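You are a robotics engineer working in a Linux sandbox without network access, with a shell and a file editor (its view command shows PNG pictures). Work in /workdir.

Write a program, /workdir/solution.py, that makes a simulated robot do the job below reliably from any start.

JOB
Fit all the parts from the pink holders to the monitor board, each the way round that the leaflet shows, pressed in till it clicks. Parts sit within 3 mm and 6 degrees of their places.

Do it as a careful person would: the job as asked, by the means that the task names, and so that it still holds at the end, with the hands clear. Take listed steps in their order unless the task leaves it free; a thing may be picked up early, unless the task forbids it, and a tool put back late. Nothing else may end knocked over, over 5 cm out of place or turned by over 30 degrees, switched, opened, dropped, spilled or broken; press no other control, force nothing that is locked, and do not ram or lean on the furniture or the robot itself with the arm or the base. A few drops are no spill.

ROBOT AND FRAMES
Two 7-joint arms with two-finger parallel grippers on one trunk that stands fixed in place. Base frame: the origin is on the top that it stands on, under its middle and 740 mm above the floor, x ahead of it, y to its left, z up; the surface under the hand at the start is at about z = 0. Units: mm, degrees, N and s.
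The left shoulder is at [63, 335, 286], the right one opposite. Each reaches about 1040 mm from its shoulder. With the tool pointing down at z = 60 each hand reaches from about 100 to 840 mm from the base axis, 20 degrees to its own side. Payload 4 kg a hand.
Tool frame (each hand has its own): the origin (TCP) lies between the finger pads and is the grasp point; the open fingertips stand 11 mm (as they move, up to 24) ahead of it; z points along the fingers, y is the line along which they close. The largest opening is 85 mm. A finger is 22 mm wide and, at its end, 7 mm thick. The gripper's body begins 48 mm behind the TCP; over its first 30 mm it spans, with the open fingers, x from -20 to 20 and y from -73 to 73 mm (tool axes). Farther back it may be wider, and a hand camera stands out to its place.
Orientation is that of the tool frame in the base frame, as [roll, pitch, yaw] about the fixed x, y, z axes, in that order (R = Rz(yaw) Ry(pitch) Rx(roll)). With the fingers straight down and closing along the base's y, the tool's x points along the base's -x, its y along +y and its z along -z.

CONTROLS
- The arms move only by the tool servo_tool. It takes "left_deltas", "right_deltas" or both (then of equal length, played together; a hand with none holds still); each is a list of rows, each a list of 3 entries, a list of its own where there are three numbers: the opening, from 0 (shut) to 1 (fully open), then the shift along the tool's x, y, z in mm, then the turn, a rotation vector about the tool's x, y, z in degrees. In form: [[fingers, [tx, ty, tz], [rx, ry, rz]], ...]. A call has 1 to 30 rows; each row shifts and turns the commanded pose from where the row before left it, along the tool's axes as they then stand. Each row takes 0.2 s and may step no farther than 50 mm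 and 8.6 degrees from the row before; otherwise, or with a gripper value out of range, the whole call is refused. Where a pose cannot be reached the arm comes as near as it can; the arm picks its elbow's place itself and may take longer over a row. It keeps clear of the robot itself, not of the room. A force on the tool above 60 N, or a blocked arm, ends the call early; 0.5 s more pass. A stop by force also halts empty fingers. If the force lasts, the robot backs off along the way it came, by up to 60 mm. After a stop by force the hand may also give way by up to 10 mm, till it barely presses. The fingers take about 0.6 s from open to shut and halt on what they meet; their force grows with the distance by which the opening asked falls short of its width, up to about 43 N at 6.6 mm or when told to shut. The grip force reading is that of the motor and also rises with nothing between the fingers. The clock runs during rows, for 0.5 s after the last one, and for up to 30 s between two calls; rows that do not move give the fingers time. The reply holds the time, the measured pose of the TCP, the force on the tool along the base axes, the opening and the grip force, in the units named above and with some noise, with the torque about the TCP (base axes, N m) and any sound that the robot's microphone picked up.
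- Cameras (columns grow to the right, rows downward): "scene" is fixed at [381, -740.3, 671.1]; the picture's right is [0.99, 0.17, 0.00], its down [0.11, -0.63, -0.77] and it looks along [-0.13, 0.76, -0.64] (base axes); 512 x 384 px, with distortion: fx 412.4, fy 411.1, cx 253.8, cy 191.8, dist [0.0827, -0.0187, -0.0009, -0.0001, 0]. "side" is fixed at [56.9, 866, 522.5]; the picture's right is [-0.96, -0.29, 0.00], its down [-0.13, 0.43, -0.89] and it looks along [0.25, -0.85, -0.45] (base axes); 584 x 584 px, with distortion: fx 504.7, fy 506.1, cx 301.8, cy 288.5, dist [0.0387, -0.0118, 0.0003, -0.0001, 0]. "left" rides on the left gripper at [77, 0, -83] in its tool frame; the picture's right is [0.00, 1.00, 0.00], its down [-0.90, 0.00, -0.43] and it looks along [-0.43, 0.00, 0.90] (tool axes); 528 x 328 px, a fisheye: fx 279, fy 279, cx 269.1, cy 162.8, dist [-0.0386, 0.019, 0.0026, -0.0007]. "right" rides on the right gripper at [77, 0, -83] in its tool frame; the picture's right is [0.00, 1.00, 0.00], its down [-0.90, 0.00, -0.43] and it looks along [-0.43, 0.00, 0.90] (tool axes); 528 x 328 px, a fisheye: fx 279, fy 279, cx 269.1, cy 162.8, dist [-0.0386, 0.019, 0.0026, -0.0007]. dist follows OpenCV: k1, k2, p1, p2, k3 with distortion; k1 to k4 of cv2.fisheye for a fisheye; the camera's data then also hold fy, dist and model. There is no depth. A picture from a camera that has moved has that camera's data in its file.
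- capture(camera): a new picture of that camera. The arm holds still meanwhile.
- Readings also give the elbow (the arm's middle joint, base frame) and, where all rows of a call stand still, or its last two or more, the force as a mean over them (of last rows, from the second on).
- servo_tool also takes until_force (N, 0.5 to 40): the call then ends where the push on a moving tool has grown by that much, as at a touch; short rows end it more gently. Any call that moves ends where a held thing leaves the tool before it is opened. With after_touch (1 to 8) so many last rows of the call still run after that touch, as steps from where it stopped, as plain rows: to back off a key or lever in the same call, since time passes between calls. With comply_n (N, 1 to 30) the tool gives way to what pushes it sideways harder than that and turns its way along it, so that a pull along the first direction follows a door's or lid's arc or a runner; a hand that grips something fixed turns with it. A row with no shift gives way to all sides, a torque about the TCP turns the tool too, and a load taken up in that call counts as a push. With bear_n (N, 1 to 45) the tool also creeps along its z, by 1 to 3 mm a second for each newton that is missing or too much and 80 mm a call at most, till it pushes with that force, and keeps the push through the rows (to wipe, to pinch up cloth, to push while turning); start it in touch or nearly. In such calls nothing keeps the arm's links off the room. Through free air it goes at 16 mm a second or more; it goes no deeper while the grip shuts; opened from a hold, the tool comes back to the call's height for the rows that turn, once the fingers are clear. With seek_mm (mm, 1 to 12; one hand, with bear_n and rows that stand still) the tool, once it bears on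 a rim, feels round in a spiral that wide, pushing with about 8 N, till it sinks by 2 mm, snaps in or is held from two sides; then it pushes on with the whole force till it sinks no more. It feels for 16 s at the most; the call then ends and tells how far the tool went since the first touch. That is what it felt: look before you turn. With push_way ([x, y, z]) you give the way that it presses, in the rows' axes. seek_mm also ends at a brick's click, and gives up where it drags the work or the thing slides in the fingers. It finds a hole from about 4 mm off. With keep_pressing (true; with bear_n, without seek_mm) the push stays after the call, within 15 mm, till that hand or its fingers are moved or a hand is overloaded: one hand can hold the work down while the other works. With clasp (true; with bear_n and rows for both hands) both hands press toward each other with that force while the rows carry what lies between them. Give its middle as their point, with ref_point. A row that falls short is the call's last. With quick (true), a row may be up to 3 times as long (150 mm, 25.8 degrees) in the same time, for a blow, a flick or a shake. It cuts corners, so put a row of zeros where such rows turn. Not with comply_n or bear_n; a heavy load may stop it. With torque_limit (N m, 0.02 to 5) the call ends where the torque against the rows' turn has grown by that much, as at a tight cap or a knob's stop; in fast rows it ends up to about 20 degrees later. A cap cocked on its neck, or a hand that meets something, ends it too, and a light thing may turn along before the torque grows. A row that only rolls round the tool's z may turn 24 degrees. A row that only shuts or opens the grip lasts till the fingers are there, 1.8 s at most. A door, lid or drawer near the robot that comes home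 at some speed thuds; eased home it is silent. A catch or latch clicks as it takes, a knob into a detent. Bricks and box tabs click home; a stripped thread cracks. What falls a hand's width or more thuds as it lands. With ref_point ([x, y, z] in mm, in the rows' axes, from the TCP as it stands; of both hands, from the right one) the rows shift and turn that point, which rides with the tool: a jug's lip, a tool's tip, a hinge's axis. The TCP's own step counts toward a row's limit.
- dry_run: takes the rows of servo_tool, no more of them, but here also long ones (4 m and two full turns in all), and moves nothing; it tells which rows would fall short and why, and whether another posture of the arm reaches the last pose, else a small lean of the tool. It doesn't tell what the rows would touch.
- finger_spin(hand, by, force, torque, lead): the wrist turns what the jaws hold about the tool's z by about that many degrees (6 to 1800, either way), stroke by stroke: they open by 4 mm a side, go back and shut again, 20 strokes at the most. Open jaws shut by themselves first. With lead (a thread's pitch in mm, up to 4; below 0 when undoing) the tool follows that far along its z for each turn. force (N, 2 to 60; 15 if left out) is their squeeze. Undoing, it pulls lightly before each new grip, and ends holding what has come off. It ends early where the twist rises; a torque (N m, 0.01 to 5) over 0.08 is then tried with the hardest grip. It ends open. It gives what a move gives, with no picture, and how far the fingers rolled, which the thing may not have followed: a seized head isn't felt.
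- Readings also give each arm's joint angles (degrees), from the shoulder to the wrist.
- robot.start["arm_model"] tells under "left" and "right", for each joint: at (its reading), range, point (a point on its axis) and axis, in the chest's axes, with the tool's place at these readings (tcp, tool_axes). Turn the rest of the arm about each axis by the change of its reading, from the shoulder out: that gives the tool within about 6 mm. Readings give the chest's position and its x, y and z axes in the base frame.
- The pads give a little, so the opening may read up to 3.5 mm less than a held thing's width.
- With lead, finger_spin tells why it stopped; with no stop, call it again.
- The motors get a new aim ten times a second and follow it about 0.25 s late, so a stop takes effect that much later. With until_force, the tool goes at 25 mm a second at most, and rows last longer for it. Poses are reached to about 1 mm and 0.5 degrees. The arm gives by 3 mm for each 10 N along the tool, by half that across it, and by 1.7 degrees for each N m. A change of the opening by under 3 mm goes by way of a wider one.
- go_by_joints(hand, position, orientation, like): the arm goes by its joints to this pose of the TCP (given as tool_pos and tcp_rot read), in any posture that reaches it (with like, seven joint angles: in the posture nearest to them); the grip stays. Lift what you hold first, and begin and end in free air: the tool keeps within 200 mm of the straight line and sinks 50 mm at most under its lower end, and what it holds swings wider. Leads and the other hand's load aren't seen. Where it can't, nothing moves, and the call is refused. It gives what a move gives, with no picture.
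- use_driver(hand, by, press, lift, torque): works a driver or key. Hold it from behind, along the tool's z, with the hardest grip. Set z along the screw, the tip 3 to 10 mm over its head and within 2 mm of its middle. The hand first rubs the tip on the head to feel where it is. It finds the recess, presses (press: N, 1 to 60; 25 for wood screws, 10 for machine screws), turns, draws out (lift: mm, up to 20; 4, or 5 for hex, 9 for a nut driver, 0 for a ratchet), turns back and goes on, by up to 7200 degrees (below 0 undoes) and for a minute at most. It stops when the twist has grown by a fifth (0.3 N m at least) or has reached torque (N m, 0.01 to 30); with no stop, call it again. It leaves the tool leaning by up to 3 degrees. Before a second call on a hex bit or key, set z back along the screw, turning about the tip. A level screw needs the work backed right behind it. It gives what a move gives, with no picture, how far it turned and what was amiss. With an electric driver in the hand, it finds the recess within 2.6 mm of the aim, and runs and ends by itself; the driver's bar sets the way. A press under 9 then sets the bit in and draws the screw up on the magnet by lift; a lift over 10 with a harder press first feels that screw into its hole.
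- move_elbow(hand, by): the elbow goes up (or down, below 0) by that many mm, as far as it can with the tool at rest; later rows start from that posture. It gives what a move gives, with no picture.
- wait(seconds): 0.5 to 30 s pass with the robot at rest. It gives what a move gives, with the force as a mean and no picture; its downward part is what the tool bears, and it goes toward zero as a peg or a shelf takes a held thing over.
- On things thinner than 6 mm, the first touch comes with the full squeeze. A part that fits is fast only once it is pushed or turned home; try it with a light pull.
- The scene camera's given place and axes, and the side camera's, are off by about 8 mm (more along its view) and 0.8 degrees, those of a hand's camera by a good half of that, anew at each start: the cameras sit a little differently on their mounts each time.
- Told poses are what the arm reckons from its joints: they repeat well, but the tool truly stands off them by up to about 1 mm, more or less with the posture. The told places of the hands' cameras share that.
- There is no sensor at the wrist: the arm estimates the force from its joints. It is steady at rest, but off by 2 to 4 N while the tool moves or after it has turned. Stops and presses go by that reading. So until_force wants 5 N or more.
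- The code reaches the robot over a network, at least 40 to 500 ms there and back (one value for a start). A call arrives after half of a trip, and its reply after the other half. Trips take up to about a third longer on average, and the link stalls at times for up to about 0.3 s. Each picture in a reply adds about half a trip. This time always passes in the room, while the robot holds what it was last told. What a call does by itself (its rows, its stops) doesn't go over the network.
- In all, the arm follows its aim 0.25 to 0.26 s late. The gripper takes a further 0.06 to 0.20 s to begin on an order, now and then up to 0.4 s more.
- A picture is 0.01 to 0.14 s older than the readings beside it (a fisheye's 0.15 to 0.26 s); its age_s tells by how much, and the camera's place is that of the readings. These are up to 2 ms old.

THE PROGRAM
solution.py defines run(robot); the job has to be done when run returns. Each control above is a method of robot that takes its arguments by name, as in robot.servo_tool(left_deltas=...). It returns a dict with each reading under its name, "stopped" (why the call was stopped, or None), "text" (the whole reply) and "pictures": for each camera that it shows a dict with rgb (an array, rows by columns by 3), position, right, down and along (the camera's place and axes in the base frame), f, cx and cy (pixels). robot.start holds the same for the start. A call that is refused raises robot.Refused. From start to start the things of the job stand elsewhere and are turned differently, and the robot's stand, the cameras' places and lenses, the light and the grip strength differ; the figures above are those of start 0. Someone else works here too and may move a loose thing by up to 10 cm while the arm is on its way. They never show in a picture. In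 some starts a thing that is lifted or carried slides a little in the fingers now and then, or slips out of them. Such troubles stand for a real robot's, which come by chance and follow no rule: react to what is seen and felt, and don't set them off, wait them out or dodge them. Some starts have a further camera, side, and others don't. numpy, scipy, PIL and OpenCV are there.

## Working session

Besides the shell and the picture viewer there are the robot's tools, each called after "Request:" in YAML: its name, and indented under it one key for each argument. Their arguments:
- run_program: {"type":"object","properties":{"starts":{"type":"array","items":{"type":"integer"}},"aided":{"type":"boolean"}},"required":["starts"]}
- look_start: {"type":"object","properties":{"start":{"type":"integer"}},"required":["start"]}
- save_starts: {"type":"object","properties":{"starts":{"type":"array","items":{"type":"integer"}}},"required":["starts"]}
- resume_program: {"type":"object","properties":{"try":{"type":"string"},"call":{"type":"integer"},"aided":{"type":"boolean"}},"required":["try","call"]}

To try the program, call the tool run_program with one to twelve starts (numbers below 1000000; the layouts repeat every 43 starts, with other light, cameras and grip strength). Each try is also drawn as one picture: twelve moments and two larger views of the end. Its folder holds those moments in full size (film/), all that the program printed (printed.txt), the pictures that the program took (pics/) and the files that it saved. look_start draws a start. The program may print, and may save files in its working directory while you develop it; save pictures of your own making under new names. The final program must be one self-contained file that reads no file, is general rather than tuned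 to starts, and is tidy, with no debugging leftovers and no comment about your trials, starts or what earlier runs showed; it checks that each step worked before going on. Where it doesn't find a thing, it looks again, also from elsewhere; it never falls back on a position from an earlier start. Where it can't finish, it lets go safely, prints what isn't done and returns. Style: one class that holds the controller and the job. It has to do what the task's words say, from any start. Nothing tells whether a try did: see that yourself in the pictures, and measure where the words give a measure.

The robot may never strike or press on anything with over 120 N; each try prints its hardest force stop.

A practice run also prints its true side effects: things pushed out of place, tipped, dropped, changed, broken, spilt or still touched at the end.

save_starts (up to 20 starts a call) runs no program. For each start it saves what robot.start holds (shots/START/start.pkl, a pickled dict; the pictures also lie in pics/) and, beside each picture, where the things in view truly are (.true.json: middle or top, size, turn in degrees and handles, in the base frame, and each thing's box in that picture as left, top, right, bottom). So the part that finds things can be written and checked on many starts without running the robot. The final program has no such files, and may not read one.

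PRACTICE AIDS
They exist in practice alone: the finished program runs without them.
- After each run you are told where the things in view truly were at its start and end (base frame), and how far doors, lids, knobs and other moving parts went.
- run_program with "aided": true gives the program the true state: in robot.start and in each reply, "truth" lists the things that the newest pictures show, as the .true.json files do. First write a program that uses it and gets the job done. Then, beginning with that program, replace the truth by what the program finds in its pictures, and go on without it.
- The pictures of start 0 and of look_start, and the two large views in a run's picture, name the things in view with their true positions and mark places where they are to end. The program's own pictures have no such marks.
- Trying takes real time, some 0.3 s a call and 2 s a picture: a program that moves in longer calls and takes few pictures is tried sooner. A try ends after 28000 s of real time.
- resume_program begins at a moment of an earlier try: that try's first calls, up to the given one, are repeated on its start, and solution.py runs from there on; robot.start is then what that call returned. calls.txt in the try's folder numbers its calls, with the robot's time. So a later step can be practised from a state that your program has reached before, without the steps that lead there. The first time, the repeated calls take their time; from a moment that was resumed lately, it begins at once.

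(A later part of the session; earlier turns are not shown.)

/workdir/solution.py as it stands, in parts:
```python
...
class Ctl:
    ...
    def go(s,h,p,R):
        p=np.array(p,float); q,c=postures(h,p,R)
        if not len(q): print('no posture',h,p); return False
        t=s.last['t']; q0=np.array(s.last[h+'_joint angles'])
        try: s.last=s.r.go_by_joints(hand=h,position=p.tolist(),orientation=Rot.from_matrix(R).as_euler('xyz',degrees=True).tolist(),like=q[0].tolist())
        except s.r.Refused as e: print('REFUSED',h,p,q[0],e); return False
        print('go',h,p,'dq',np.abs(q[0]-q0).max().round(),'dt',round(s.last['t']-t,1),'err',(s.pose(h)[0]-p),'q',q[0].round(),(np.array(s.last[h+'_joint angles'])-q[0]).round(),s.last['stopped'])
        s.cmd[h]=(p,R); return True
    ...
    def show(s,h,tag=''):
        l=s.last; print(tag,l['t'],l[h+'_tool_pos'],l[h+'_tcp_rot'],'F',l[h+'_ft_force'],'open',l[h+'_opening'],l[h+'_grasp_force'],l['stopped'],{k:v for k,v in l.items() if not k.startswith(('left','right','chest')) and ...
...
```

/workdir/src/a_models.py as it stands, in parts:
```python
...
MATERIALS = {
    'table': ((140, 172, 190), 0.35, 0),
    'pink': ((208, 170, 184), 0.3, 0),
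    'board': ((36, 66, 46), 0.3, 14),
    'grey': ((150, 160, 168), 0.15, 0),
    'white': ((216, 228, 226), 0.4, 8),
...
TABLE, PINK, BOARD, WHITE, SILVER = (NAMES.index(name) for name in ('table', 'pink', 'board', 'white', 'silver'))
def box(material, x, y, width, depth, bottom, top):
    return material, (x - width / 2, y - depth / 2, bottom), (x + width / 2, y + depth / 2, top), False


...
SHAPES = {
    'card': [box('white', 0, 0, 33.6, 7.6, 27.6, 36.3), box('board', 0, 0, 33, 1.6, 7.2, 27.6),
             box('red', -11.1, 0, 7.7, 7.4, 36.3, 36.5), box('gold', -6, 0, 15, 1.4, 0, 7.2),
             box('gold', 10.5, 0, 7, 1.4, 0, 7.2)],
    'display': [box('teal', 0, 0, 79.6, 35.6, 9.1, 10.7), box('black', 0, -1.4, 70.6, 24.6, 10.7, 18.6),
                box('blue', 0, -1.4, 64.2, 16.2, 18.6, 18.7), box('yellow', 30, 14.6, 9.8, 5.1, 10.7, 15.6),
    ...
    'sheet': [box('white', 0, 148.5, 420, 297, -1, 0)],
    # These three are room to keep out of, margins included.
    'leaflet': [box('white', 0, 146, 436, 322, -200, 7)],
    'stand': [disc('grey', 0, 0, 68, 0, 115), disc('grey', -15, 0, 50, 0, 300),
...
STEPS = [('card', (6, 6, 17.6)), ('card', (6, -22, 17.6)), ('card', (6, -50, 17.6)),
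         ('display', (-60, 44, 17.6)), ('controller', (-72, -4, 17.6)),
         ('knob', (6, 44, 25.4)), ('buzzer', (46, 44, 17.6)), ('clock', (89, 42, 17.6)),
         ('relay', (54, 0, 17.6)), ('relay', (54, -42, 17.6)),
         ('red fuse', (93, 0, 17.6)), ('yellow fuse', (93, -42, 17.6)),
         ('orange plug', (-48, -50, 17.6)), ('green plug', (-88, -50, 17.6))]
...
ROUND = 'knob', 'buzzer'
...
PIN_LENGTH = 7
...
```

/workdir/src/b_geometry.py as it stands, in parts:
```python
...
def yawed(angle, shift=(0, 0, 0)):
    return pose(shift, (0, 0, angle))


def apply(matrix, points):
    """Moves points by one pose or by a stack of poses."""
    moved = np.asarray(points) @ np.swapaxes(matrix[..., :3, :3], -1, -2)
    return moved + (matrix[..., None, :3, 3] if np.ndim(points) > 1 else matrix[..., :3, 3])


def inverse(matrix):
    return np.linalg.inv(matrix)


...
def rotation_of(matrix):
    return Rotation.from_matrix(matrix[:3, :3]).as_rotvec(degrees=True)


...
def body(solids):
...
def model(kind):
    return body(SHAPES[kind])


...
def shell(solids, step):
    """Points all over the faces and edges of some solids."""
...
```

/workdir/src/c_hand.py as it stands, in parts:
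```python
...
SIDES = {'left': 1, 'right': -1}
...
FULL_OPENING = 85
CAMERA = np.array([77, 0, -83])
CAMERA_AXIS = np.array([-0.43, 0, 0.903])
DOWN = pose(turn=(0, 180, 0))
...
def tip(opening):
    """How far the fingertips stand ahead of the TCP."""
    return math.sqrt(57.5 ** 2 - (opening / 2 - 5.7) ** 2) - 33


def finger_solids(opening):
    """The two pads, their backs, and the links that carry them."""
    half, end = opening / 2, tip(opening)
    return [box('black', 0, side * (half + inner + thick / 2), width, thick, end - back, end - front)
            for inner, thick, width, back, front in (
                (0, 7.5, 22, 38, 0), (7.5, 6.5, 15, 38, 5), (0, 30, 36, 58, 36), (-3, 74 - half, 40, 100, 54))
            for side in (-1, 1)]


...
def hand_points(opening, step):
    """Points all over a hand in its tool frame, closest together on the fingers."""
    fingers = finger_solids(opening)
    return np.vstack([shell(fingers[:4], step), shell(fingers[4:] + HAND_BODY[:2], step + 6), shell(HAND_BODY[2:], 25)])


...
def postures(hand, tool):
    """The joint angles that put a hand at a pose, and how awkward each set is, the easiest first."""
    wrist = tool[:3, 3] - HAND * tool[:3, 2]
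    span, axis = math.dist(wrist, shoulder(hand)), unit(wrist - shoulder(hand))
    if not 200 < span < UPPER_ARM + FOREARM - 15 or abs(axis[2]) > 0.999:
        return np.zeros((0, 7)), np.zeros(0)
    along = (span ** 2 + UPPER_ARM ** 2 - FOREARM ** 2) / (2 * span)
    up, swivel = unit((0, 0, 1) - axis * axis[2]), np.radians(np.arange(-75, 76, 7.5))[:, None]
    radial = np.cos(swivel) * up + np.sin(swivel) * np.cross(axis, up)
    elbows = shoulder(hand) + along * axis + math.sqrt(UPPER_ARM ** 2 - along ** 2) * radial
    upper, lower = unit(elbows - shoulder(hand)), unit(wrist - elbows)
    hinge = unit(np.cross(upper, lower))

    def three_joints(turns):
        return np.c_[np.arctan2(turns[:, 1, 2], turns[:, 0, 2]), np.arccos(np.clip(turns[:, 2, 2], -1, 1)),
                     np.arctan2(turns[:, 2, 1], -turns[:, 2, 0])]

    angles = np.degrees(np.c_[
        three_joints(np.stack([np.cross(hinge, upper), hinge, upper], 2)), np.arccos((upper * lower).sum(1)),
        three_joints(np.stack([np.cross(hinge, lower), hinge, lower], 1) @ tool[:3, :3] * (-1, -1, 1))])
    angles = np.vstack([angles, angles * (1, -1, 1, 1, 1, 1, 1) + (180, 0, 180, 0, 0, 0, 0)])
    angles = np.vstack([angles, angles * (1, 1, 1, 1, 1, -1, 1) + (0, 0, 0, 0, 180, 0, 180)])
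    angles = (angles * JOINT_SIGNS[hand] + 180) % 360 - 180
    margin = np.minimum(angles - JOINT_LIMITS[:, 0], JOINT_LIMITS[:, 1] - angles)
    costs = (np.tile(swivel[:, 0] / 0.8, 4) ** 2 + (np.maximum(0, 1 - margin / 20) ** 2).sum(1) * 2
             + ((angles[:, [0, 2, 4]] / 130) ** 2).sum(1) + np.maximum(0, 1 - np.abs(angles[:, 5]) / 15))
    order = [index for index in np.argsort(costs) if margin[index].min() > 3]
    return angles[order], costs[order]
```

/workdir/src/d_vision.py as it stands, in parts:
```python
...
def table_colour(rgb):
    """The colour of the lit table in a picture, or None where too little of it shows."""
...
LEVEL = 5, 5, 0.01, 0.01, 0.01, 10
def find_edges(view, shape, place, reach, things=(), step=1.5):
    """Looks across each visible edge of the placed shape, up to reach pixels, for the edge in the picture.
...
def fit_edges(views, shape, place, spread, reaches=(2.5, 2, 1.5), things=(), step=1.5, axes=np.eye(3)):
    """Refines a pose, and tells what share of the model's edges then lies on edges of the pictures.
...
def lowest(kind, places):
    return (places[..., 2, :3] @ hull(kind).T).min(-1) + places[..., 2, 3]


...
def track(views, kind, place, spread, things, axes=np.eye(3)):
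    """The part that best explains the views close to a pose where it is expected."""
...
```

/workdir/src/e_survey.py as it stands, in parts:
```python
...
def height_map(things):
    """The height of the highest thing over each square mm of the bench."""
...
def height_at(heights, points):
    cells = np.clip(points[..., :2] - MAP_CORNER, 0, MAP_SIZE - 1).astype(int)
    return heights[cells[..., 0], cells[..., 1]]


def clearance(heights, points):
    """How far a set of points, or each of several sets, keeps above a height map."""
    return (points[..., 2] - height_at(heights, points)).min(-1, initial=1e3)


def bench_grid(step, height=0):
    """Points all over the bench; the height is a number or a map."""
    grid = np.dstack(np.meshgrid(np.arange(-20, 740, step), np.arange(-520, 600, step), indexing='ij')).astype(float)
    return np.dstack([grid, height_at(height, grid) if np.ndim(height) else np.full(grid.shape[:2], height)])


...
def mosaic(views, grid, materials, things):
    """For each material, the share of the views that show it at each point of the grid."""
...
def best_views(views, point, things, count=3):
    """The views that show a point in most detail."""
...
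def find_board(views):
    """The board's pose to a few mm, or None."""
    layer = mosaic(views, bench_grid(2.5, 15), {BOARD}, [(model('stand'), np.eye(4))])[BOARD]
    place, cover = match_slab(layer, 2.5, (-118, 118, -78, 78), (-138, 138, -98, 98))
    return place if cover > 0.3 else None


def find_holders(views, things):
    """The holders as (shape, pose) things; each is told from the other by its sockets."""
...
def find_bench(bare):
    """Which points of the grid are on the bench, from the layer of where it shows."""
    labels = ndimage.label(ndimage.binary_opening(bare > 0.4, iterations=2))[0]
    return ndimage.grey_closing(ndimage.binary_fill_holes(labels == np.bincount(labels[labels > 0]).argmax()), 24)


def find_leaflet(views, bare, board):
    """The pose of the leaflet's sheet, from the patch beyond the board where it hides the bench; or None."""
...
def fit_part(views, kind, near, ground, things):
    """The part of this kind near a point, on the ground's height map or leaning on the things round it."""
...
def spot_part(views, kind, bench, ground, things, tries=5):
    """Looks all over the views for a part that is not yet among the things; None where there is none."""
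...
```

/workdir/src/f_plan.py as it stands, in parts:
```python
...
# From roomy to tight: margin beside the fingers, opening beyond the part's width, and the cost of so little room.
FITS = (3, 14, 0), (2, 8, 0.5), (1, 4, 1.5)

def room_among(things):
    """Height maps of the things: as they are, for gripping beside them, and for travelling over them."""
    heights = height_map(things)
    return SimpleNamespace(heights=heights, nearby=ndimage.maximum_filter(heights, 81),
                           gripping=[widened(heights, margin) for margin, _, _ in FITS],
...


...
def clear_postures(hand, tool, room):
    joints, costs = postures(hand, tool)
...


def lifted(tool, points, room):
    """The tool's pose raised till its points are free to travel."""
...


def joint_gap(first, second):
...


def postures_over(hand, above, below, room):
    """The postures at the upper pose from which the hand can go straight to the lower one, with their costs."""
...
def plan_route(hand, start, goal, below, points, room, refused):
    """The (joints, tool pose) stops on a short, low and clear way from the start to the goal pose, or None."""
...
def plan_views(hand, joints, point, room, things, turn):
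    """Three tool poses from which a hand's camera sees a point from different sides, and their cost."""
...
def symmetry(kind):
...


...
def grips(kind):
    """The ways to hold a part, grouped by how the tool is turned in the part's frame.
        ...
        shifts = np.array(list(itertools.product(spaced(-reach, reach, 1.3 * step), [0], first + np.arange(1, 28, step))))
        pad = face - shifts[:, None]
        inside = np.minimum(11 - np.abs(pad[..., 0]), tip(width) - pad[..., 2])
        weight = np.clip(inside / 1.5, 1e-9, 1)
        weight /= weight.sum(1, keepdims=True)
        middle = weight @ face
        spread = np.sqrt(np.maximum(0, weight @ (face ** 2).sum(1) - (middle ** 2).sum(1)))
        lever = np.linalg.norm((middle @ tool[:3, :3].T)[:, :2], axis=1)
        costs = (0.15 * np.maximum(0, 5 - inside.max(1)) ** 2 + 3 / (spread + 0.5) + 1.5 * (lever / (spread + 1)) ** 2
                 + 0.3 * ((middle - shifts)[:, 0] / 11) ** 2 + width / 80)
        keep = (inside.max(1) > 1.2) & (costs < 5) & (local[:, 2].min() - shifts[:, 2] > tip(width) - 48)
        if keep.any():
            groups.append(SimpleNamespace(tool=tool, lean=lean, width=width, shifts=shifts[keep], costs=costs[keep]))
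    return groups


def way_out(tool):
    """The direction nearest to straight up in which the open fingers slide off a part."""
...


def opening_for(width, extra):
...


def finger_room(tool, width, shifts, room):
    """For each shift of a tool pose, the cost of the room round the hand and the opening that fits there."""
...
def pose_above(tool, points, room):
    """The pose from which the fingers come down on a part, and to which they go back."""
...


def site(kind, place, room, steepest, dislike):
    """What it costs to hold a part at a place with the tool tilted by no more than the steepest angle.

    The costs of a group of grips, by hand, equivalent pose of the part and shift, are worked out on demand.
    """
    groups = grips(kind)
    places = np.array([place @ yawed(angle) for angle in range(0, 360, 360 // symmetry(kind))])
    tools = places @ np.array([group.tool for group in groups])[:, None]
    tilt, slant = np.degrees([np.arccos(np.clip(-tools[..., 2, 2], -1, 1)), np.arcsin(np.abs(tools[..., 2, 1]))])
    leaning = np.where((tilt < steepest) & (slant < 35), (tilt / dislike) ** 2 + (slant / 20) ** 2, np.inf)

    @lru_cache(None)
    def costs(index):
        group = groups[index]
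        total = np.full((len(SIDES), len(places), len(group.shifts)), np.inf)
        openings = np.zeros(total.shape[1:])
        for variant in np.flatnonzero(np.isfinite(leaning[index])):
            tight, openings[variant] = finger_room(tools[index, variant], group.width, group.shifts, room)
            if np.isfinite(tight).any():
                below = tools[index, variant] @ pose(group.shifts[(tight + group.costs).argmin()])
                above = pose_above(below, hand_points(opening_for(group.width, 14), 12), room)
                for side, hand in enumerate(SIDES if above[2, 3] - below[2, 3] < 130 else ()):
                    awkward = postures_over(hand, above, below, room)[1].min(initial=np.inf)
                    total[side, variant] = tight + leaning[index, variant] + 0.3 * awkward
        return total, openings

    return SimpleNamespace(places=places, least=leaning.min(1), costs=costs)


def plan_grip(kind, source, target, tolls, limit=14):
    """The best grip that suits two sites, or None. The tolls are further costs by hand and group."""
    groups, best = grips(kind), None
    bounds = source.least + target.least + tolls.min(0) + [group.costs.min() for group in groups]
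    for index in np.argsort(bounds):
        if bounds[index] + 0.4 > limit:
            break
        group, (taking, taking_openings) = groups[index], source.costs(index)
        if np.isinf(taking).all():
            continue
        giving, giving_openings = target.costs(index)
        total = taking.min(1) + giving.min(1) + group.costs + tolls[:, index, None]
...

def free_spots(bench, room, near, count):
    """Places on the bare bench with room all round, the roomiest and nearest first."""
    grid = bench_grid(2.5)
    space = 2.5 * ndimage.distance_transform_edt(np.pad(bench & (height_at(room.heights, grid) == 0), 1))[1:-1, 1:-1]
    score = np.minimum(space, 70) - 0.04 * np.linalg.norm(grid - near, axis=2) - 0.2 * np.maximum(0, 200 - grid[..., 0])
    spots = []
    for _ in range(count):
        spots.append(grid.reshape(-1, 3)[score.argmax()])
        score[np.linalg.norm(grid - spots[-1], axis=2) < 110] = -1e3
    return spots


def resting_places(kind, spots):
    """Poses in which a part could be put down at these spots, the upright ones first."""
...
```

```bash
cd /workdir; python3 - <<'E'
s=open('src/a_models.py').read()
s=s.replace("""         ('knob', (6, 44, 25.4)), ('buzzer', (46, 44, 17.6)), ('clock', (89, 42, 17.6)),""","""         ('clock', (89, 42, 17.6)), ('buzzer', (46, 44, 17.6)), ('knob', (6, 44, 25.4)),""")
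s=s.replace("""    # These three are room to keep out of, margins included.
""","""    'pins': [box('silver', x, 0, 1.9, 1.9, 0, 7.4) for x in (-6.4, 6.4)],
    # The rest is room to keep out of, margins included.
    'unseen': [box('white', 970, 0, 1000, 2000, 0, 280), box('white', 0, 0, 2000, 2000, 0, 150)],
""")
open('src/a_models.py','w').write(s)
s=open('src/c_hand.py').read()
s=s.replace("(7.5, 6.5, 15, 38, 5)","(7.5, 6.5, 15, 38, 6.5)")
s=s.replace("+ np.maximum(0, 1 - np.abs(angles[:, 5]) / 15))","+ np.maximum(0, 1 - np.abs(angles[:, 5]) / 15)\n             + np.maximum(0, 2.5 - angles[:, 3] / 25) ** 2)")
open('src/c_hand.py','w').write(s)
s=open('src/f_plan.py').read()
s=s.replace("FITS = (3, 14, 0), (2, 8, 0.5), (1, 4, 1.5)","FITS = (3, 14, 0), (2, 8, 0.25), (1, 4, 1.2)")
s=s.replace("0.15 * np.maximum(0, 5 - inside.max(1)) ** 2","0.04 * np.maximum(0, 8 - inside.max(1)) ** 2")
a=s.index("def site("); 
s=s[:a]+'''def hold_costs(tool, width, shifts, room):
    """By hand and shift, what it costs to come down to a tool pose and to go up again; and the openings."""
    tight, openings = finger_room(tool, width, shifts, room)
    awkward = np.full(len(SIDES), np.inf)
    if np.isfinite(tight).any():
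        below = tool @ pose(np.median(shifts[tight < tight.min() + 1], 0))
        above = pose((0, 0, 20)) @ pose_above(below, hand_points(opening_for(width, 14), 12), room)
        if above[2, 3] - below[2, 3] < 150:
            awkward = [postures_over(hand, above, below, room)[1].min(initial=np.inf) for hand in SIDES]
    return tight + 0.3 * np.array(awkward)[:, None], openings


def equivalent(place, count):
    return np.array([place @ yawed(angle) for angle in range(0, 360, 360 // count)])


def leaning_cost(tools, steepest, dislike):
    """The cost of a tool's tilt, and of the slant of the line along which its fingers close."""
    tilt, slant = np.degrees([np.arccos(np.clip(-tools[..., 2, 2], -1, 1)), np.arcsin(np.abs(tools[..., 2, 1]))])
    return np.where((tilt < steepest) & (slant < 35), (tilt / dislike) ** 2 + (slant / 20) ** 2, np.inf)


'''+'''def site(kind, place, room, steepest, dislike):
    """What it costs to hold a part at a place with the tool tilted by no more than the steepest angle.

    The costs of a group of grips, by equivalent pose of the part, hand and shift, are worked out on demand.
    """
    groups, places = grips(kind), equivalent(place, symmetry(kind))
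    tools = places @ np.array([group.tool for group in groups])[:, None]
    leaning = leaning_cost(tools, steepest, dislike)

    @lru_cache(None)
    def costs(index):
        group = groups[index]
        total = np.full((len(places), len(SIDES), len(group.shifts)), np.inf)
        openings = np.zeros((len(places), len(group.shifts)))
        for variant in np.flatnonzero(np.isfinite(leaning[index])):
            total[variant], openings[variant] = hold_costs(tools[index, variant], group.width, group.shifts, room)
        return total + leaning[index, :, None, None], openings

    return SimpleNamespace(places=places, least=leaning.min(1), costs=costs)


def plan_grip(kind, source, target, tolls, limit=14):
    """The best grip that suits two sites, or None. The tolls are further costs by hand and group."""
    groups, best = grips(kind), None
    bounds = source.least + target.least + tolls.min(0) + [group.costs.min() for group in groups]
    for index in np.argsort(bounds):
        if bounds[index] + 0.3 > limit:
            break
        group, (taking, openings) = groups[index], source.costs(index)
        if np.isinf(taking).all():
            continue
        giving = target.costs(index)[0]
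        total = taking.min(0) + giving.min(0) + group.costs + tolls[:, index, None]
        if total.min() < limit:
            limit, (side, shift) = total.min(), np.unravel_index(total.argmin(), total.shape)
            first, second = taking[:, side, shift].argmin(), giving[:, side, shift].argmin()
            best = SimpleNamespace(
                kind=kind, cost=limit, hand=list(SIDES)[side], key=(side, index), width=group.width,
                tool=group.tool @ pose(group.shifts[shift]), opening=openings[first, shift],
                source=source.places[first], target=target.places[second])
    return best


'''+s[s.index("def free_spots"):]+'''

def plan_detour(kind, source, seat, seat_tolls, tolls, places, room):
    """A grip that moves a part to one of the places: if it can be, to one from which a grip reaches the seat."""
    best, least, found = None, np.inf, 0
    for place in places:
        rest = site(kind, place, room, 63, 50)
        first = plan_grip(kind, source, rest, tolls)
        if first:
            second = plan_grip(kind, rest, seat, seat_tolls) if seat else first
            total = first.cost + 1.5 * (second.cost if second else 50)
            best, least = (first, total) if total < least else (best, least)
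            found += second is not None
        if found == 6:
            break
    return best
'''
open('src/f_plan.py','w').write(s)
s=open('src/d_vision.py').read()
s+='''

def spin_to_pins(views, place):
    """A held buzzer's pose, turned about its axis till the model's pins lie on the pins in the views."""
    def support(trial):
        found = [find_edges(view, model('pins'), trial, 1.5, [(body(SHAPES['buzzer'][:1]), trial)], 0.7) for view in views]
        return sum((strength * np.exp(-(offset / 0.8) ** 2)).sum() for _, offset, _, strength in found)

    scores = ndimage.gaussian_filter1d([support(place @ yawed(angle)) for angle in range(0, 180, 2)], 1.5, mode='wrap')
    return place @ yawed(2 * scores.argmax())
'''
open('src/d_vision.py','w').write(s)
E
cat > src/g_job.py <<'E'


# ---------------------------------------------------------------- the controller and the job

# For the left hand; the right one takes their mirror images.
PARKING = 180, 600, 320
SURVEY_POINTS = (230, 400, 260), (440, 390, 305), (380, 230, 240), (220, 170, 240), (330, 40, 240)
BOARD_VIEWS = (-90, 0, 230), (-170, -10, 190), (-20, 20, 200), (-90, 25, 185)
SPOTTING_ORDER = 'display', 'controller', 'clock', 'card', 'buzzer', 'relay', 'green plug', 'orange plug', 'knob', \
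    'red fuse', 'yellow fuse'
SQUEEZE = 3.5
ATTEMPTS = 9


class BoardAssembly:
    """Moves the arms, keeps a model of the bench, and fits the parts. Whatever goes wrong raises RuntimeError."""

    def __init__(self, robot):
        self.robot, self.readings, self.sounds = robot, robot.start, ''
        self.random = np.random.default_rng(0)
        self.openings = dict.fromkeys(SIDES, FULL_OPENING)
        self.parked = set()
        self.mounts, self.table_colours = {}, {}
        self.board = self.bench = self.leaflet = self.held = None
        self.holders, self.loose, self.fitted, self.surveys, self.doubtful = [], [], [], 0, True
        self.room = room_among([(model('stand'), np.eye(4)), (model('unseen'), np.eye(4))])

    # ------------------------------------------------------------ moving

    def command(self, control, **arguments):
        """Runs a control, and tells why it stopped early if it did."""
        self.readings = getattr(self.robot, control)(**arguments)
        self.sounds += f" {self.readings.get('heard', '')}"
        stopped = self.readings['stopped']
        if self.held and stopped and 'left the tool' in stopped:
            self.lose_part()
        return stopped

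    def tool(self, hand):
        turn = Rotation.from_euler('xyz', self.readings[f'{hand}_tcp_rot'], degrees=True)
        return pose(self.readings[f'{hand}_tool_pos'], turn.as_rotvec(degrees=True))

    def joints(self, hand):
        return np.array(self.readings[f'{hand}_joint angles'])

    def bulk(self, hand):
        """Points all over a hand and what it holds, in its tool frame."""
        points = hand_points(round(self.openings[hand]), 12)
        if self.held and self.held.hand == hand:
            return np.vstack([points, apply(inverse(self.held.tool), shell(SHAPES[self.held.kind], 6))])
        return points

    def servo(self, hand, steps, **options):
        rows = [[self.openings[hand] / FULL_OPENING, list(map(float, shift)), list(map(float, turn))] for shift, turn in steps]
        return self.command('servo_tool', **{f'{hand}_deltas': rows}, **options)

    def stand(self, hand, count, **options):
        return self.servo(hand, [((0, 0, 0), (0, 0, 0))] * count, **options)

    def set_fingers(self, hand, opening):
        if opening != self.openings[hand]:
            self.openings[hand] = opening
            self.stand(hand, 5)

    def glide(self, hand, goal, step=15, **options):
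        """Goes straight to a tool pose, and tells whether it stopped on the way."""
        change = inverse(self.tool(hand)) @ goal
        shift, turn = change[:3, 3], rotation_of(change)
        count = min(28, math.ceil(max(np.linalg.norm(shift) / step, np.linalg.norm(turn) / 3, 1)))
        steps = [(shift @ pose(turn=turn * index / count)[:3, :3] / count, turn / count) for index in range(count)]
        return self.servo(hand, steps + [((0, 0, 0), (0, 0, 0))] * (1 if options else 2), **options)

    def feel_to(self, hand, goal, slack):
        """Goes gently to a tool pose; something must not stop it more than the slack short of it."""
        for _ in range(3):
            before = math.dist(self.tool(hand)[:3, 3], goal[:3, 3])
            self.glide(hand, goal, 5, until_force=7)
            left = math.dist(self.tool(hand)[:3, 3], goal[:3, 3])
            if left < slack:
                return
            if before - left < 1.5:
                break
        self.doubtful = True
        raise RuntimeError('something is in the way')

    def rise(self, hand, *more_points):
        """Draws a hand up till it is free to travel."""
        points, here = np.vstack([self.bulk(hand), *more_points]), self.tool(hand)
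        if clearance(self.room.travel, apply(here, points)) < 2:
            above = lifted(here, points, self.room) if self.held else pose_above(here, points, self.room)
            way = above[:3, 3] - here[:3, 3]
            self.glide(hand, pose(way * min(1, 150 / np.linalg.norm(way))) @ here, 10)

    def travel(self, hand, goal, below=None, opening=None):
        """Takes a hand round everything to a tool pose, in a posture from which it can go on to the pose below."""
        opening = opening or self.openings[hand]
        self.rise(hand, hand_points(round(opening), 12))
        self.set_fingers(hand, opening)
        self.parked.discard(hand)
        refused = []
        for _ in range(6):
            route = plan_route(hand, (self.joints(hand), self.tool(hand)), goal, goal if below is None else below,
                               self.bulk(hand), self.room, refused)
            if not route:
                break
            try:
                for joints, tool in route:
                    angles = Rotation.from_matrix(tool[:3, :3]).as_euler('xyz', degrees=True)
                    if self.command('go_by_joints', hand=hand, position=tool[:3, 3].tolist(),
                                    orientation=angles.tolist(), like=joints.tolist()):
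                        self.doubtful = True
                        raise RuntimeError('the arm was stopped on its way')
                return
            except self.robot.Refused:
                refused.append(joints)
        raise RuntimeError('the arm finds no way')

    def travel_to_easiest(self, hand, goals):
        def effort(goal):
            joints, costs = clear_postures(hand, goal, self.room)
            return (costs + joint_gap(joints, self.joints(hand)) / 60).min(initial=np.inf)

        self.travel(hand, min(goals, key=effort))

    def park(self, hand):
        if hand not in self.parked:
            place = np.multiply(PARKING, (1, SIDES[hand], 1))
            self.travel_to_easiest(hand, [yawed(yaw, place) @ DOWN for yaw in range(0, 360, 45)])
            self.parked.add(hand)

    def make_way_for(self, hand):
        self.park(next(other for other in SIDES if other != hand))

    # ------------------------------------------------------------ looking

    def look(self, hand):
        """A view from a hand's camera, with its colours balanced on the table."""
        self.command('wait', seconds=0.5)
        picture = self.robot.capture(camera=hand)['pictures'][hand]
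        colour = table_colour(picture['rgb'])
        if colour is not None:
            self.table_colours[hand] = colour
        gain = np.float32(MATERIALS['table'][0]) / np.float32(self.table_colours.get(hand, MATERIALS['table'][0]))
        rgb = np.minimum(picture['rgb'] * gain, 255 * gain.min())
        turn = Rotation.from_matrix(np.transpose([picture[axis] for axis in ('right', 'down', 'along')]))
        return SimpleNamespace(
            pose=pose(picture['position'], turn.as_rotvec(degrees=True)) @ self.mounts.get(hand, np.eye(4)),
            rgb=rgb, smooth=np.sqrt(cv2.GaussianBlur(rgb, (0, 0), 0.5) + 8), dist=picture['dist'],
            focal=np.array([picture['f'], picture['fy']]), centre=np.array([picture['cx'], picture['cy']]),
            fingers=(body(finger_solids(self.readings[f'{hand}_opening'])), self.tool(hand)))

    def look_from(self, hand, tools):
        """Views from those of the tool poses that the hand can reach."""
        self.make_way_for(hand)
        views, opening = [], self.openings[hand] if self.held else FULL_OPENING
        for tool in tools:
            tool = lifted(tool, np.vstack([self.bulk(hand), hand_points(round(opening), 12)]), self.room)
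            if len(clear_postures(hand, tool, self.room)[0]):
                self.travel(hand, tool, opening=opening)
                views.append(self.look(hand))
        return views

    def board_views(self, hand):
        tools = []
        for yaw, pitch, distance in BOARD_VIEWS:
            tools.append(yawed(yaw * SIDES[hand]) @ pose(turn=(0, pitch, 0)) @ DOWN)
            tools[-1][:3, 3] = self.board[:3, 3] + (0, 0, 15) - tools[-1][:3, :3] @ (CAMERA + distance * CAMERA_AXIS)
        return self.look_from(hand, tools)

    def things(self, without=None):
        """All that is known to be on the bench, as (shape, pose)."""
        return [(model('stand'), np.eye(4)), (model('bench'), self.board), (model('leaflet'), self.leaflet),
                (model('board'), self.board), *self.holders, *self.fitted_things(),
                *((model(part.kind), part.place) for part in self.loose if part is not without)]

    def fitted_things(self):
        return [(model(kind), self.board @ seat) for kind, seat in self.fitted]

    def ground(self):
        return height_map([(model('board'), self.board), *self.holders])

    def refit_board(self, views, reaches, things=()):
        """Updates the board's pose, and gives it as these views show it; None if they don't."""
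        seen, share = fit_edges(views, model('board'), self.board, (5, 5, 1, 0.3, 0.3, 3), reaches,
                                [*self.fitted_things(), *things], 2.5)
        if share < 0.3:
            return None
        self.board = yawed(math.degrees(math.atan2(seen[1, 0], seen[0, 0])), seen[:3, 3] * (1, 1, 0))
        return seen

    def survey(self):
        """Looks over the whole bench, each time from other places, and finds all that is on it."""
        by_hand, swing = {}, min(self.surveys, 1)
        self.surveys += 1
        for hand, side in SIDES.items():
            by_hand[hand] = self.look_from(hand, [
                yawed(-90 * side + swing * self.random.uniform(-35, 35),
                      np.add((x, y * side + 30, z), swing * self.random.uniform(-30, 30, 3))) @ DOWN
                for x, y, z in SURVEY_POINTS])
        views = by_hand['left'] + by_hand['right']
        self.find_fixtures(views)
        for hand in reversed(SIDES):
            if hand not in self.mounts:
                self.calibrate(hand, by_hand[hand])
        self.find_fixtures(views)
        if self.refit_board(best_views(views, self.board[:3, 3], [], 4), (9, 7, 5, 3, 2, 1.5)) is None:
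            raise RuntimeError('the board does not show clearly')
        self.loose, self.holders = [], []
        self.holders = find_holders(views, self.things())
        ground = self.ground()
        for kind in sorted((kind for kind, _ in STEPS[len(self.fitted):]), key=SPOTTING_ORDER.index):
            part = spot_part(views, kind, self.bench, ground, self.things())
            if part:
                self.loose.append(part)
        self.room, self.doubtful = room_among(self.things()), False

    def find_fixtures(self, views):
        bare, board = mosaic(views, bench_grid(2.5), set(), [])[TABLE], find_board(views)
        leaflet = None if board is None else find_leaflet(views, bare, board)
        if leaflet is None:
            raise RuntimeError('the board or the leaflet is not in sight')
        self.board, self.leaflet, self.bench = board, leaflet, find_bench(bare)
        self.room = room_among(self.things())

    def calibrate(self, hand, views):
        mount, board, count = calibrate(views + self.board_views(hand), self.board)
        if count < 3:
            raise RuntimeError(f'the {hand} camera cannot be calibrated')
        self.mounts[hand], self.board = mount, board

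    def inspect(self, part):
        """Looks at a part closely from three sides, and corrects its pose and its neighbours'."""
        near, turn = apply(part.place, model(part.kind).centre), self.random.uniform(0, 30)
        self.room = room_among(self.things())
        plans = {hand: plan_views(hand, self.joints(hand), near, self.room, self.things(part), turn) for hand in SIDES}
        hand = min(SIDES, key=lambda hand: plans[hand][1] + (hand in self.parked))
        views = self.look_from(hand, plans[hand][0])
        doubtful, self.doubtful = self.doubtful, True
        if not views:
            raise RuntimeError('it cannot be looked at')
        for index, (shape, place) in enumerate(self.holders):
            if (np.abs(apply(inverse(place), near)[:2]) < (120, 170)).all():
                place, share = fit_edges(views, shape, place, LEVEL, (4, 3, 2, 1.5), self.things(), 3)
                if share < 0.25:
                    raise RuntimeError('a holder has moved')
                self.holders[index] = shape, place
        if (np.abs(apply(inverse(self.board), near)[:2]) < (160, 120)).all() and self.refit_board(views, (4, 3, 2, 1.5)) is None:
            raise RuntimeError('the board has moved')
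        ground = self.ground()
        if part.quality:
            seen = fit_part(views, part.kind, near, ground, self.things(part))
        else:
            seen = spot_part(views, part.kind, self.bench, ground, self.things(part))
        if not seen or seen.quality < 0.65 or seen.edges < 0.4:
            raise RuntimeError('it is not where it was')
        part.place, part.quality = seen.place, seen.quality
        for other in self.loose:
            if other is not part and math.dist(other.place[:3, 3], part.place[:3, 3]) < 90:
                seen = track(views, other.kind, other.place, (1.5, 1.5, 1, 3, 3, 3), self.things(other))
                other.place = seen.place if seen.edges > 0.4 else other.place
        self.doubtful = doubtful

    def see_held_part(self, view):
        """Corrects the grip by where the view shows the part between the fingers."""
        held, tool = self.held, self.tool(self.held.hand)
        seen = track([view], held.kind, tool @ inverse(held.tool), (1.5, 0.5, 0.8, 1, 5, 0.01 if held.kind in ROUND else 1),
                     self.things(), tool[:3, :3])
        if seen.edges < 0.25:
            raise RuntimeError('it does not show clearly between the fingers')
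        held.tool = inverse(seen.place) @ tool

    def find_pins(self):
        """Holds the buzzer against the bare bench, where its pins show."""
        held, points = self.held, self.bulk(self.held.hand)
        spot = free_spots(self.bench, self.room, self.tool(held.hand)[:3, 3], 1)[0]
        self.travel_to_easiest(held.hand, [lifted(yawed(yaw, spot) @ DOWN @ pose((45, 0, 0)), points, self.room)
                                           for yaw in range(0, 360, 30)])
        view, tool = self.look(held.hand), self.tool(held.hand)
        self.see_held_part(view)
        held.tool = inverse(spin_to_pins([view], tool @ inverse(held.tool))) @ tool

    # ------------------------------------------------------------ handling

    def choose_grip(self, part, seat, tolls):
        """A grip that takes the part to its seat, else one that takes it to a better place; and which it is."""
        kind, room = part.kind, room_among(self.things(part))
        source = site(kind, part.place, room, 63, 60)
        target = None if seat is None else site(kind, self.board @ seat, room, 56, 30)
        shows_pins = [kind != 'buzzer' or -38 < group.lean < -22 for group in grips(kind)]
        seat_tolls = np.where(shows_pins, tolls, np.inf)
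        grip = target and plan_grip(kind, source, target, seat_tolls)
        if grip:
            return grip, True
        spots = free_spots(self.bench, room_among(self.things()), part.place[:3, 3], 3)
        return plan_detour(kind, source, target, seat_tolls, tolls, resting_places(kind, spots), room), False

    def pick_up(self, part, grip):
        hand, below = grip.hand, grip.source @ grip.tool
        self.make_way_for(hand)
        self.travel(hand, pose_above(below, hand_points(round(grip.opening), 12), self.room), below, grip.opening)
        seen = track([self.look(hand)], part.kind, grip.source, (2, 2, 0.01, 0.01, 0.01, 0.01 if part.kind in ROUND else 1),
                     self.things(part))
        if seen.edges < 0.3 or math.dist(seen.place[:3, 3], grip.source[:3, 3]) > 5:
            self.doubtful = True
            raise RuntimeError('it has moved')
        below = seen.place @ grip.tool
        self.feel_to(hand, pose(way_out(below) * 30) @ below, 3)
        self.feel_to(hand, below, 2)
        self.set_fingers(hand, grip.width - SQUEEZE)
        if not -2 < self.readings[f'{hand}_opening'] - grip.width < 3:
            self.set_fingers(hand, grip.opening)
            raise RuntimeError('the fingers missed it')
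        grip.tool, self.held = inverse(seen.place) @ self.tool(hand), grip
        self.loose.remove(part)
        self.room = room_among(self.things())
        self.rise(hand)
        self.check_hold()

    def check_hold(self):
        hand = self.held.hand
        if self.readings[f'{hand}_opening'] < self.openings[hand] + 1.2 and self.readings[f'{hand}_opening'] < self.held.width - 2.5:
            self.lose_part()

    def lose_part(self):
        """Notes that the held part lies somewhere under the hand."""
        held, self.held = self.held, None
        place = self.tool(held.hand) @ inverse(held.tool)
        place[2, 3] -= lowest(held.kind, place) - height_at(self.room.heights, place[:3, 3])
        self.loose.insert(0, SimpleNamespace(kind=held.kind, place=place, quality=0))
        raise RuntimeError('it slipped out of the fingers')

    def placing(self, place):
        """The cost of putting the held part at a place, and how far the fingers may open there."""
        tool = pose((0, 0, 1.5)) @ place @ inverse(inverse(self.held.tool))
        if np.isinf(leaning_cost(tool, 70, 40)):
            return np.inf, 0
        costs, openings = hold_costs(tool, self.held.width, np.zeros((1, 3)), self.room)
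        return costs[list(SIDES).index(self.held.hand), 0] + leaning_cost(tool, 70, 40), openings[0]

    def carry_over(self, places):
        """Carries the held part to over the best of some places, and gives that place's index."""
        costs = [self.placing(place)[0] for place in places]
        if np.isinf(min(costs)):
            raise RuntimeError('the hand has no room to put it there')
        hand, below = self.held.hand, places[np.argmin(costs)] @ self.held.tool
        self.travel(hand, lifted(below, self.bulk(hand), self.room), below)
        self.check_hold()
        return int(np.argmin(costs))

    def let_go(self, opening):
        hand, self.held = self.held.hand, None
        self.set_fingers(hand, opening)
        self.room = room_among(self.things())
        self.rise(hand)

    def put_down(self, places):
        """Lowers the held part till it touches at one of the places, and lets go."""
        held, place = self.held, places[self.carry_over(places)]
        opening = self.placing(place)[1]
        self.glide(held.hand, pose((0, 0, 8)) @ place @ held.tool, 5, until_force=7)
        self.glide(held.hand, pose((0, 0, -1)) @ place @ held.tool, 1, until_force=5)
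        self.loose.insert(0, SimpleNamespace(kind=held.kind, place=self.tool(held.hand) @ inverse(held.tool), quality=0))
        self.let_go(opening)

    def put_aside(self):
        """Gets rid of the held part gently, on the bare bench or where it came from."""
        held = self.held
        self.rise(held.hand)
        places = resting_places(held.kind, free_spots(self.bench, self.room, self.tool(held.hand)[:3, 3], 2))
        places = [place for place in places if np.isfinite(self.placing(place)[0])]
        self.put_down(places or [held.source])

    def aim(self, seat):
        """From a new picture, the tool pose at which the held part would sit in its seat."""
        held, view = self.held, self.look(self.held.hand)
        self.check_hold()
        self.see_held_part(view)
        board = self.refit_board([view], (6, 4, 2.5, 1.5), [(model(held.kind), self.tool(held.hand) @ inverse(held.tool))])
        if board is None:
            self.doubtful = True
            raise RuntimeError('the board has moved')
        return pose(apply(board, seat[:3, 3]) - apply(self.board, seat[:3, 3])) @ self.board @ seat @ held.tool

    def press(self, seated):
        """Lowers the held part into its socket and presses, and tells whether it clicked."""
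        hand, self.sounds = self.held.hand, ''
        down = (-seated[2, :3]).tolist()
        self.glide(hand, pose((0, 0, -1.5)) @ seated, 1, until_force=6)
        if 'snap' not in self.sounds:
            self.stand(hand, 3, bear_n=14, seek_mm=3, push_way=down)
        return self.sounds.rfind('snap') > self.sounds.rfind('pop')

    def insert(self, seat):
        held = self.held
        hand, depth = held.hand, 37 - seat[2, 3] if held.kind == 'knob' else PIN_LENGTH
        if held.kind == 'buzzer':
            self.find_pins()
        seats = equivalent(seat, 2 if held.kind == 'buzzer' else symmetry(held.kind))
        seat = seats[self.carry_over(self.board @ seats)]
        seated = self.aim(seat)
        for attempt in range(4):
            cost, opening = self.placing(self.board @ seat)
            if np.isinf(cost):
                raise RuntimeError('it has slid too far between the fingers')
            self.feel_to(hand, pose((0, 0, depth + 5)) @ seated, 3)
            self.set_fingers(hand, max(0, held.width - 7))
            seated = self.aim(seat)
            self.glide(hand, pose((0, 0, depth + 2.5)) @ seated)
            if self.press(seated):
                self.fitted.append((held.kind, seat))
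                self.let_go(opening)
                return
            self.glide(hand, pose((0, 0, depth + 5)) @ seated)
        raise RuntimeError('it does not click in')

    # ------------------------------------------------------------ the job

    def move_neighbour(self, part):
        """Takes away a loose part that leaves the fingers no room."""
        near = [other for other in self.loose if other is not part and math.dist(other.place[:3, 3], part.place[:3, 3]) < 100]
        if not near:
            raise RuntimeError('the fingers cannot get at it')
        other = near[self.random.integers(len(near))]
        self.inspect(other)
        grip = self.choose_grip(other, None, np.zeros((len(SIDES), len(grips(other.kind)))))[0]
        if not grip:
            raise RuntimeError('the fingers cannot get at it or its neighbour')
        self.pick_up(other, grip)
        self.put_down([grip.target])

    def attempt(self, kind, seat, tolls):
        """One go at fitting a part or, where no grip allows that, at making it possible."""
        if self.doubtful or all(part.kind != kind for part in self.loose):
            self.survey()
        part = next((part for part in self.loose if part.kind == kind), None)
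        if not part:
            raise RuntimeError('it is not in sight')
        self.inspect(part)
        grip, direct = self.choose_grip(part, seat, tolls)
        if not grip:
            self.move_neighbour(part)
            return
        tolls[grip.key] += 0.7
        self.pick_up(part, grip)
        if direct:
            self.insert(seat)
        else:
            self.put_down([grip.target])

    def fit(self, kind, seat):
        """Tries till a part is in its seat, and tells whether it is."""
        tolls, wanted = np.zeros((len(SIDES), len(grips(kind)))), len(self.fitted) + 1
        for _ in range(ATTEMPTS):
            try:
                if self.held:
                    self.put_aside()
                self.attempt(kind, seat, tolls)
            except (RuntimeError, self.robot.Refused) as trouble:
                print(f'{kind}: {trouble}')
            if len(self.fitted) == wanted:
                return True
        return False

    def clear_hands(self):
        for tidy in ([self.put_aside] if self.held else []) + [lambda hand=hand: self.park(hand) for hand in SIDES]:
            try:
                tidy()
            except (RuntimeError, self.robot.Refused) as trouble:
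                print(f'Clearing the hands: {trouble}')

    def run(self):
        for kind, seat in STEPS[len(self.fitted):]:
            if not self.fit(kind, pose(seat)):
                break
        self.clear_hands()
        left = [kind for kind, _ in STEPS[len(self.fitted):]]
        print(f"Not fitted: {', '.join(left)}." if left else 'All parts are fitted.')


def run(robot):
    BoardAssembly(robot).run()
E
sed -i 's/place @ inverse(inverse(self.held.tool))/place @ self.held.tool/' src/g_job.py
cat > tools/tail.py <<'E'


# ======== development harness
import pickle as _pk, time as _tm, builtins as _bi, os as _os, traceback as _tb, copy as _cp
np.set_printoptions(precision=1, suppress=True, linewidth=200)
_out = open('out.txt', 'w')
_S = SimpleNamespace(calls=0, log=[], events=[], job=None, truth={}, t0=_tm.time())
def dbg(*a):
    _bi.print(f'[{_S.calls}]', *a, file=_out, flush=True)
def print(*a):
    dbg('!!', *a); _bi.print(f'[{_S.calls}]', *a)
_KIND={'cell sensing card':'card','display module':'display','purple controller module':'controller','silver knob':'knob','round black buzzer':'buzzer','red clock module':'clock','blue relay':'relay','red blade fuse':'red fuse','yellow blade fuse':'yellow fuse','orange terminal plug':'orange plug','green terminal plug':'green plug'}
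class _Proxy:
    def __init__(s, r):
        s.r, s.start, s.Refused = r, r.start, r.Refused
    def __getattr__(s, name):
        def f(**k):
            _S.calls += 1
            try: rep = getattr(s.r, name)(**k)
            except s.r.Refused as e:
                _S.log.append((name, k, str(e))); dbg('REFUSED', name, str(e)[:200], k.get('position'), k.get('like')); raise
            _S.log.append((name, k, {a: b for a, b in rep.items() if a != 'text'}))
            if name == 'capture': _S.truth = rep.get('truth') or []
            h = k.get('hand') or next((h for h in SIDES if h + '_deltas' in k), None)
            if h:
                o = {a: (np.round(b, 2).tolist() if a == 'push_way' else b) for a, b in k.items() if a not in ('hand', 'position', 'orientation', 'like', h + '_deltas')}
                extra = [str(b) for a, b in rep.items() if 'went since' in a or a == h + '_mean force']
                dbg('   ', name[:5], h[0], o or '', 't', rep['t'], rep[h + '_tool_pos'], 'F', rep[h + '_ft_force'], 'op', rep[h + '_opening'], rep[h + '_grasp_force'],
                    *extra, 'HEARD ' + rep['heard'] if 'heard' in rep else '', (rep['stopped'] or '')[11:90],
                    np.array(rep[h + '_joint angles']).round().astype(int) if name[0] == 'g' else '')
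            elif 'heard' in rep: dbg('    HEARD', name, rep['heard'])
            return rep
        return f
def _desc(kind, T):
    c = apply(T, model(kind).centre); s = f"{c} yaw {math.degrees(math.atan2(T[1,0],T[0,0])):.1f} tilt {math.degrees(math.acos(np.clip(T[2,2],-1,1))):.0f}"
    ts = [t for t in _S.truth if _KIND.get(t['name']) == kind]
    if ts:
        t = min(ts, key=lambda t: math.dist(t['centre'], c)); s += f" | err {c - t['centre']} yaw {t['yaw']} tilt {t['tilt']}"
    return s
def _wrap(name, show):
    g = globals(); f = g[name]
    def w(*a, **k):
        t = _tm.time(); r = f(*a, **k); txt = show(r, *a)
        if txt: dbg('  ', name, txt, '%.1fs' % (_tm.time() - t))
        return r
    g[name] = w
def _part(r, views, kind, *a):
    return f'{kind} none' if r is None else f'{kind} q {r.quality:.2f} e {r.edges:.2f} {_desc(kind, r.place)}'
_wrap('spot_part', _part); _wrap('fit_part', _part)
_wrap('track', lambda r, views, kind, place, *a: _part(r, views, kind) + f' moved {apply(inverse(place) @ r.place, model(kind).centre) - model(kind).centre} {rotation_of(inverse(place) @ r.place)}')
_wrap('calibrate', lambda r, *a: f'{r[0][:3,3]} {rotation_of(r[0])} board {r[1][:2,3]} n {r[2]}')
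_wrap('spin_to_pins', lambda r, *a: _desc('buzzer', r))
def _wrapm(name, show, before=None):
    f = getattr(BoardAssembly, name)
    def w(self, *a, **k):
        if before: before(self, *a)
        t = _tm.time(); r = f(self, *a, **k); txt = show and show(self, r, *a)
        if txt: dbg('  ', name, txt, '%.1fs' % (_tm.time() - t))
        return r
    setattr(BoardAssembly, name, w)
def _tilt(T): return round(math.degrees(math.acos(np.clip(-T[2, 2], -1, 1))))
_wrapm('choose_grip', lambda s, r, *a: 'NONE' if r[0] is None else f"direct {r[1]} {r[0].hand} cost {r[0].cost:.1f} w {r[0].width:.0f} lean {grips(r[0].kind)[r[0].key[1]].lean} tilts {_tilt(r[0].source @ r[0].tool)} {_tilt(r[0].target @ r[0].tool)} open {r[0].opening} tip {apply(r[0].tool, [0, 0, tip(r[0].width)])} to {r[0].target[:3,3]}")
_wrapm('refit_board', lambda s, r, *a: 'NONE' if r is None else f'{r[:3,3]} {rotation_of(yawed(90) @ r).round(2).tolist()}')
_wrapm('press', lambda s, r, T: f'{r} off {s.tool(s.held.hand)[:3,3] - T[:3,3]}', lambda s, T: dbg('   seated', T[:3, 3], 'off', s.tool(s.held.hand)[:3,3] - T[:3,3], rotation_of(s.tool(s.held.hand) @ inverse(T))))
_KEEP = 'openings parked mounts table_colours board bench leaflet held holders loose fitted surveys doubtful'.split()
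def _state(s, *a):
    _S.events.append((_S.calls, _cp.deepcopy({k: getattr(s, k) for k in _KEEP})))
def _attempt(s, kind, *a):
    _state(s); dbg('=====', len(s.fitted), kind, 'real %.0f s' % (_tm.time() - _S.t0))
_wrapm('attempt', None, _attempt); _wrapm('insert', None, _state); _wrapm('pick_up', None, _state); _wrapm('aim', None, _state)
_wrapm('survey', lambda s, r: f'leaflet {s.leaflet[:2,3]} holders {[p[:2,3] for _, p in s.holders]} parts {len(s.loose)}')
def run(robot):
    job = _S.job = BoardAssembly(_Proxy(robot))
    _S.log.append(('start', {}, {a: b for a, b in robot.start.items() if a != 'pictures'}))
    if RESUME:
        events = _pk.load(open(f'/workdir/runs/{RESUME[0]}/log.pkl', 'rb'))[1]
        _S.calls, state = [e for e in events if e[0] == RESUME[1]][0]
        job.__dict__.update(state); job.room = room_among(job.things())
    if STOP: del STEPS[STOP:]
    try: job.run()
    except Exception:
        dbg(_tb.format_exc()); raise
    finally:
        _state(job); dbg('real %.0f s' % (_tm.time() - _S.t0)); _pk.dump((_S.log, _S.events), open('log.pkl', 'wb'))
E
cat > tools/build.py <<'E'
import sys,glob
s=''.join(open(f).read() for f in sorted(glob.glob('/workdir/src/[a-z]_*.py')))
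if sys.argv[1]=='dev':
    s+=open('/workdir/tools/tail.py').read()
    o=dict(a.split('=') for a in sys.argv[2:])
    s+=f"RESUME={tuple([o['resume'].split(':')[0],int(o['resume'].split(':')[1])]) if 'resume' in o else None}\nSTOP={o.get('stop')}\n"
    if 'extra' in o: s+=open(o['extra']).read()
open('/workdir/solution.py','w').write(s); compile(s,'s','exec'); print(len(s.splitlines()),'lines')
E
python3 tools/build.py dev stop=5; python3 -m pyflakes solution.py 2>&1 | head
```

```text
1758 lines
python3.13: No module named pyflakes
```

Request:
run_program:
  starts: [30]
  aided: true

```text
start 30: the program ran to its end; ended at 461 s after 218 calls; force stops 0; side effects: none; picture: runs/015_start30/film.png
truly, at the start (base frame, mm): cell sensing card middle [332.0, 314.0, 26.0], turned -88.0 degrees; cell sensing card middle [433.0, -218.0, 26.0], turned 86.0 degrees; cell sensing card middle [371.0, -214.0, 26.0], turned -94.0 degrees; purple controller module middle [465.0, 409.0, 9.0], turned -102.0 degrees; display module middle [286.0, 397.0, 10.0], turned -179.0 degrees; red clock module middle [269.0, -327.0, 8.0], turned 170.0 degrees; round black buzzer middle [181.0, 138.0, 11.0], turned -76.0 degrees; silver knob middle [172.0, -40.0, 9.0], turned -91.0 degrees; blue relay middle [470.0, 36.0, 17.0], turned 131.0 degrees; blue relay middle [196.0, 90.0, 17.0], turned 139.0 degrees; red blade fuse middle [174.0, 323.0, 2.0], turned 99.0 degrees; yellow blade fuse middle [291.0, -236.0, 7.0], turned 101.0 degrees; green terminal plug middle [177.0, 8.0, 12.0], turned -110.0 degrees; orange terminal plug middle [468.0, 145.0, 12.0], turned -3.0 degrees; monitor main board middle [355.0, 55.0, 19.0], turned -90.0 degrees;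 door lever middle [772.0, 712.0, 281.0], turned to -0.0 degrees (shut 0.0, open 40.0)
truly, at the end (base frame, mm): cell sensing card middle [305.0, 51.0, 36.0], turned -90.0 degrees; cell sensing card middle [361.0, 51.0, 36.0], turned -90.0 degrees; cell sensing card middle [333.0, 51.0, 36.0], turned -90.0 degrees; purple controller module middle [351.0, 127.0, 27.0], turned -90.0 degrees; display module middle [399.0, 115.0, 28.0], turned -90.0 degrees; red clock module middle [269.0, -327.0, 8.0], turned 170.0 degrees; round black buzzer middle [181.0, 138.0, 11.0], turned -76.0 degrees; silver knob middle [172.0, -40.0, 9.0], turned -91.0 degrees; blue relay middle [470.0, 36.0, 17.0], turned 131.0 degrees; blue relay middle [196.0, 90.0, 17.0], turned 139.0 degrees; red blade fuse middle [174.0, 323.0, 2.0], turned 99.0 degrees; yellow blade fuse middle [290.0, -236.0, 7.0], turned 100.0 degrees; green terminal plug middle [177.0, 8.0, 12.0], turned -110.0 degrees; orange terminal plug middle [468.0, 145.0, 12.0], turned -3.0 degrees; yellow banana plug middle [215.0, -466.0, 7.0], turned -90.0 degrees; red banana plug middle [255.0, -436.0, 7.0], turned -90.0 degrees
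truly, parts that move: door lever turns from 0 (shut) to 40 (open) degrees: -0 at the start, -0 to -0 on the way, -0 at the end
[218] All parts are fitted.
```

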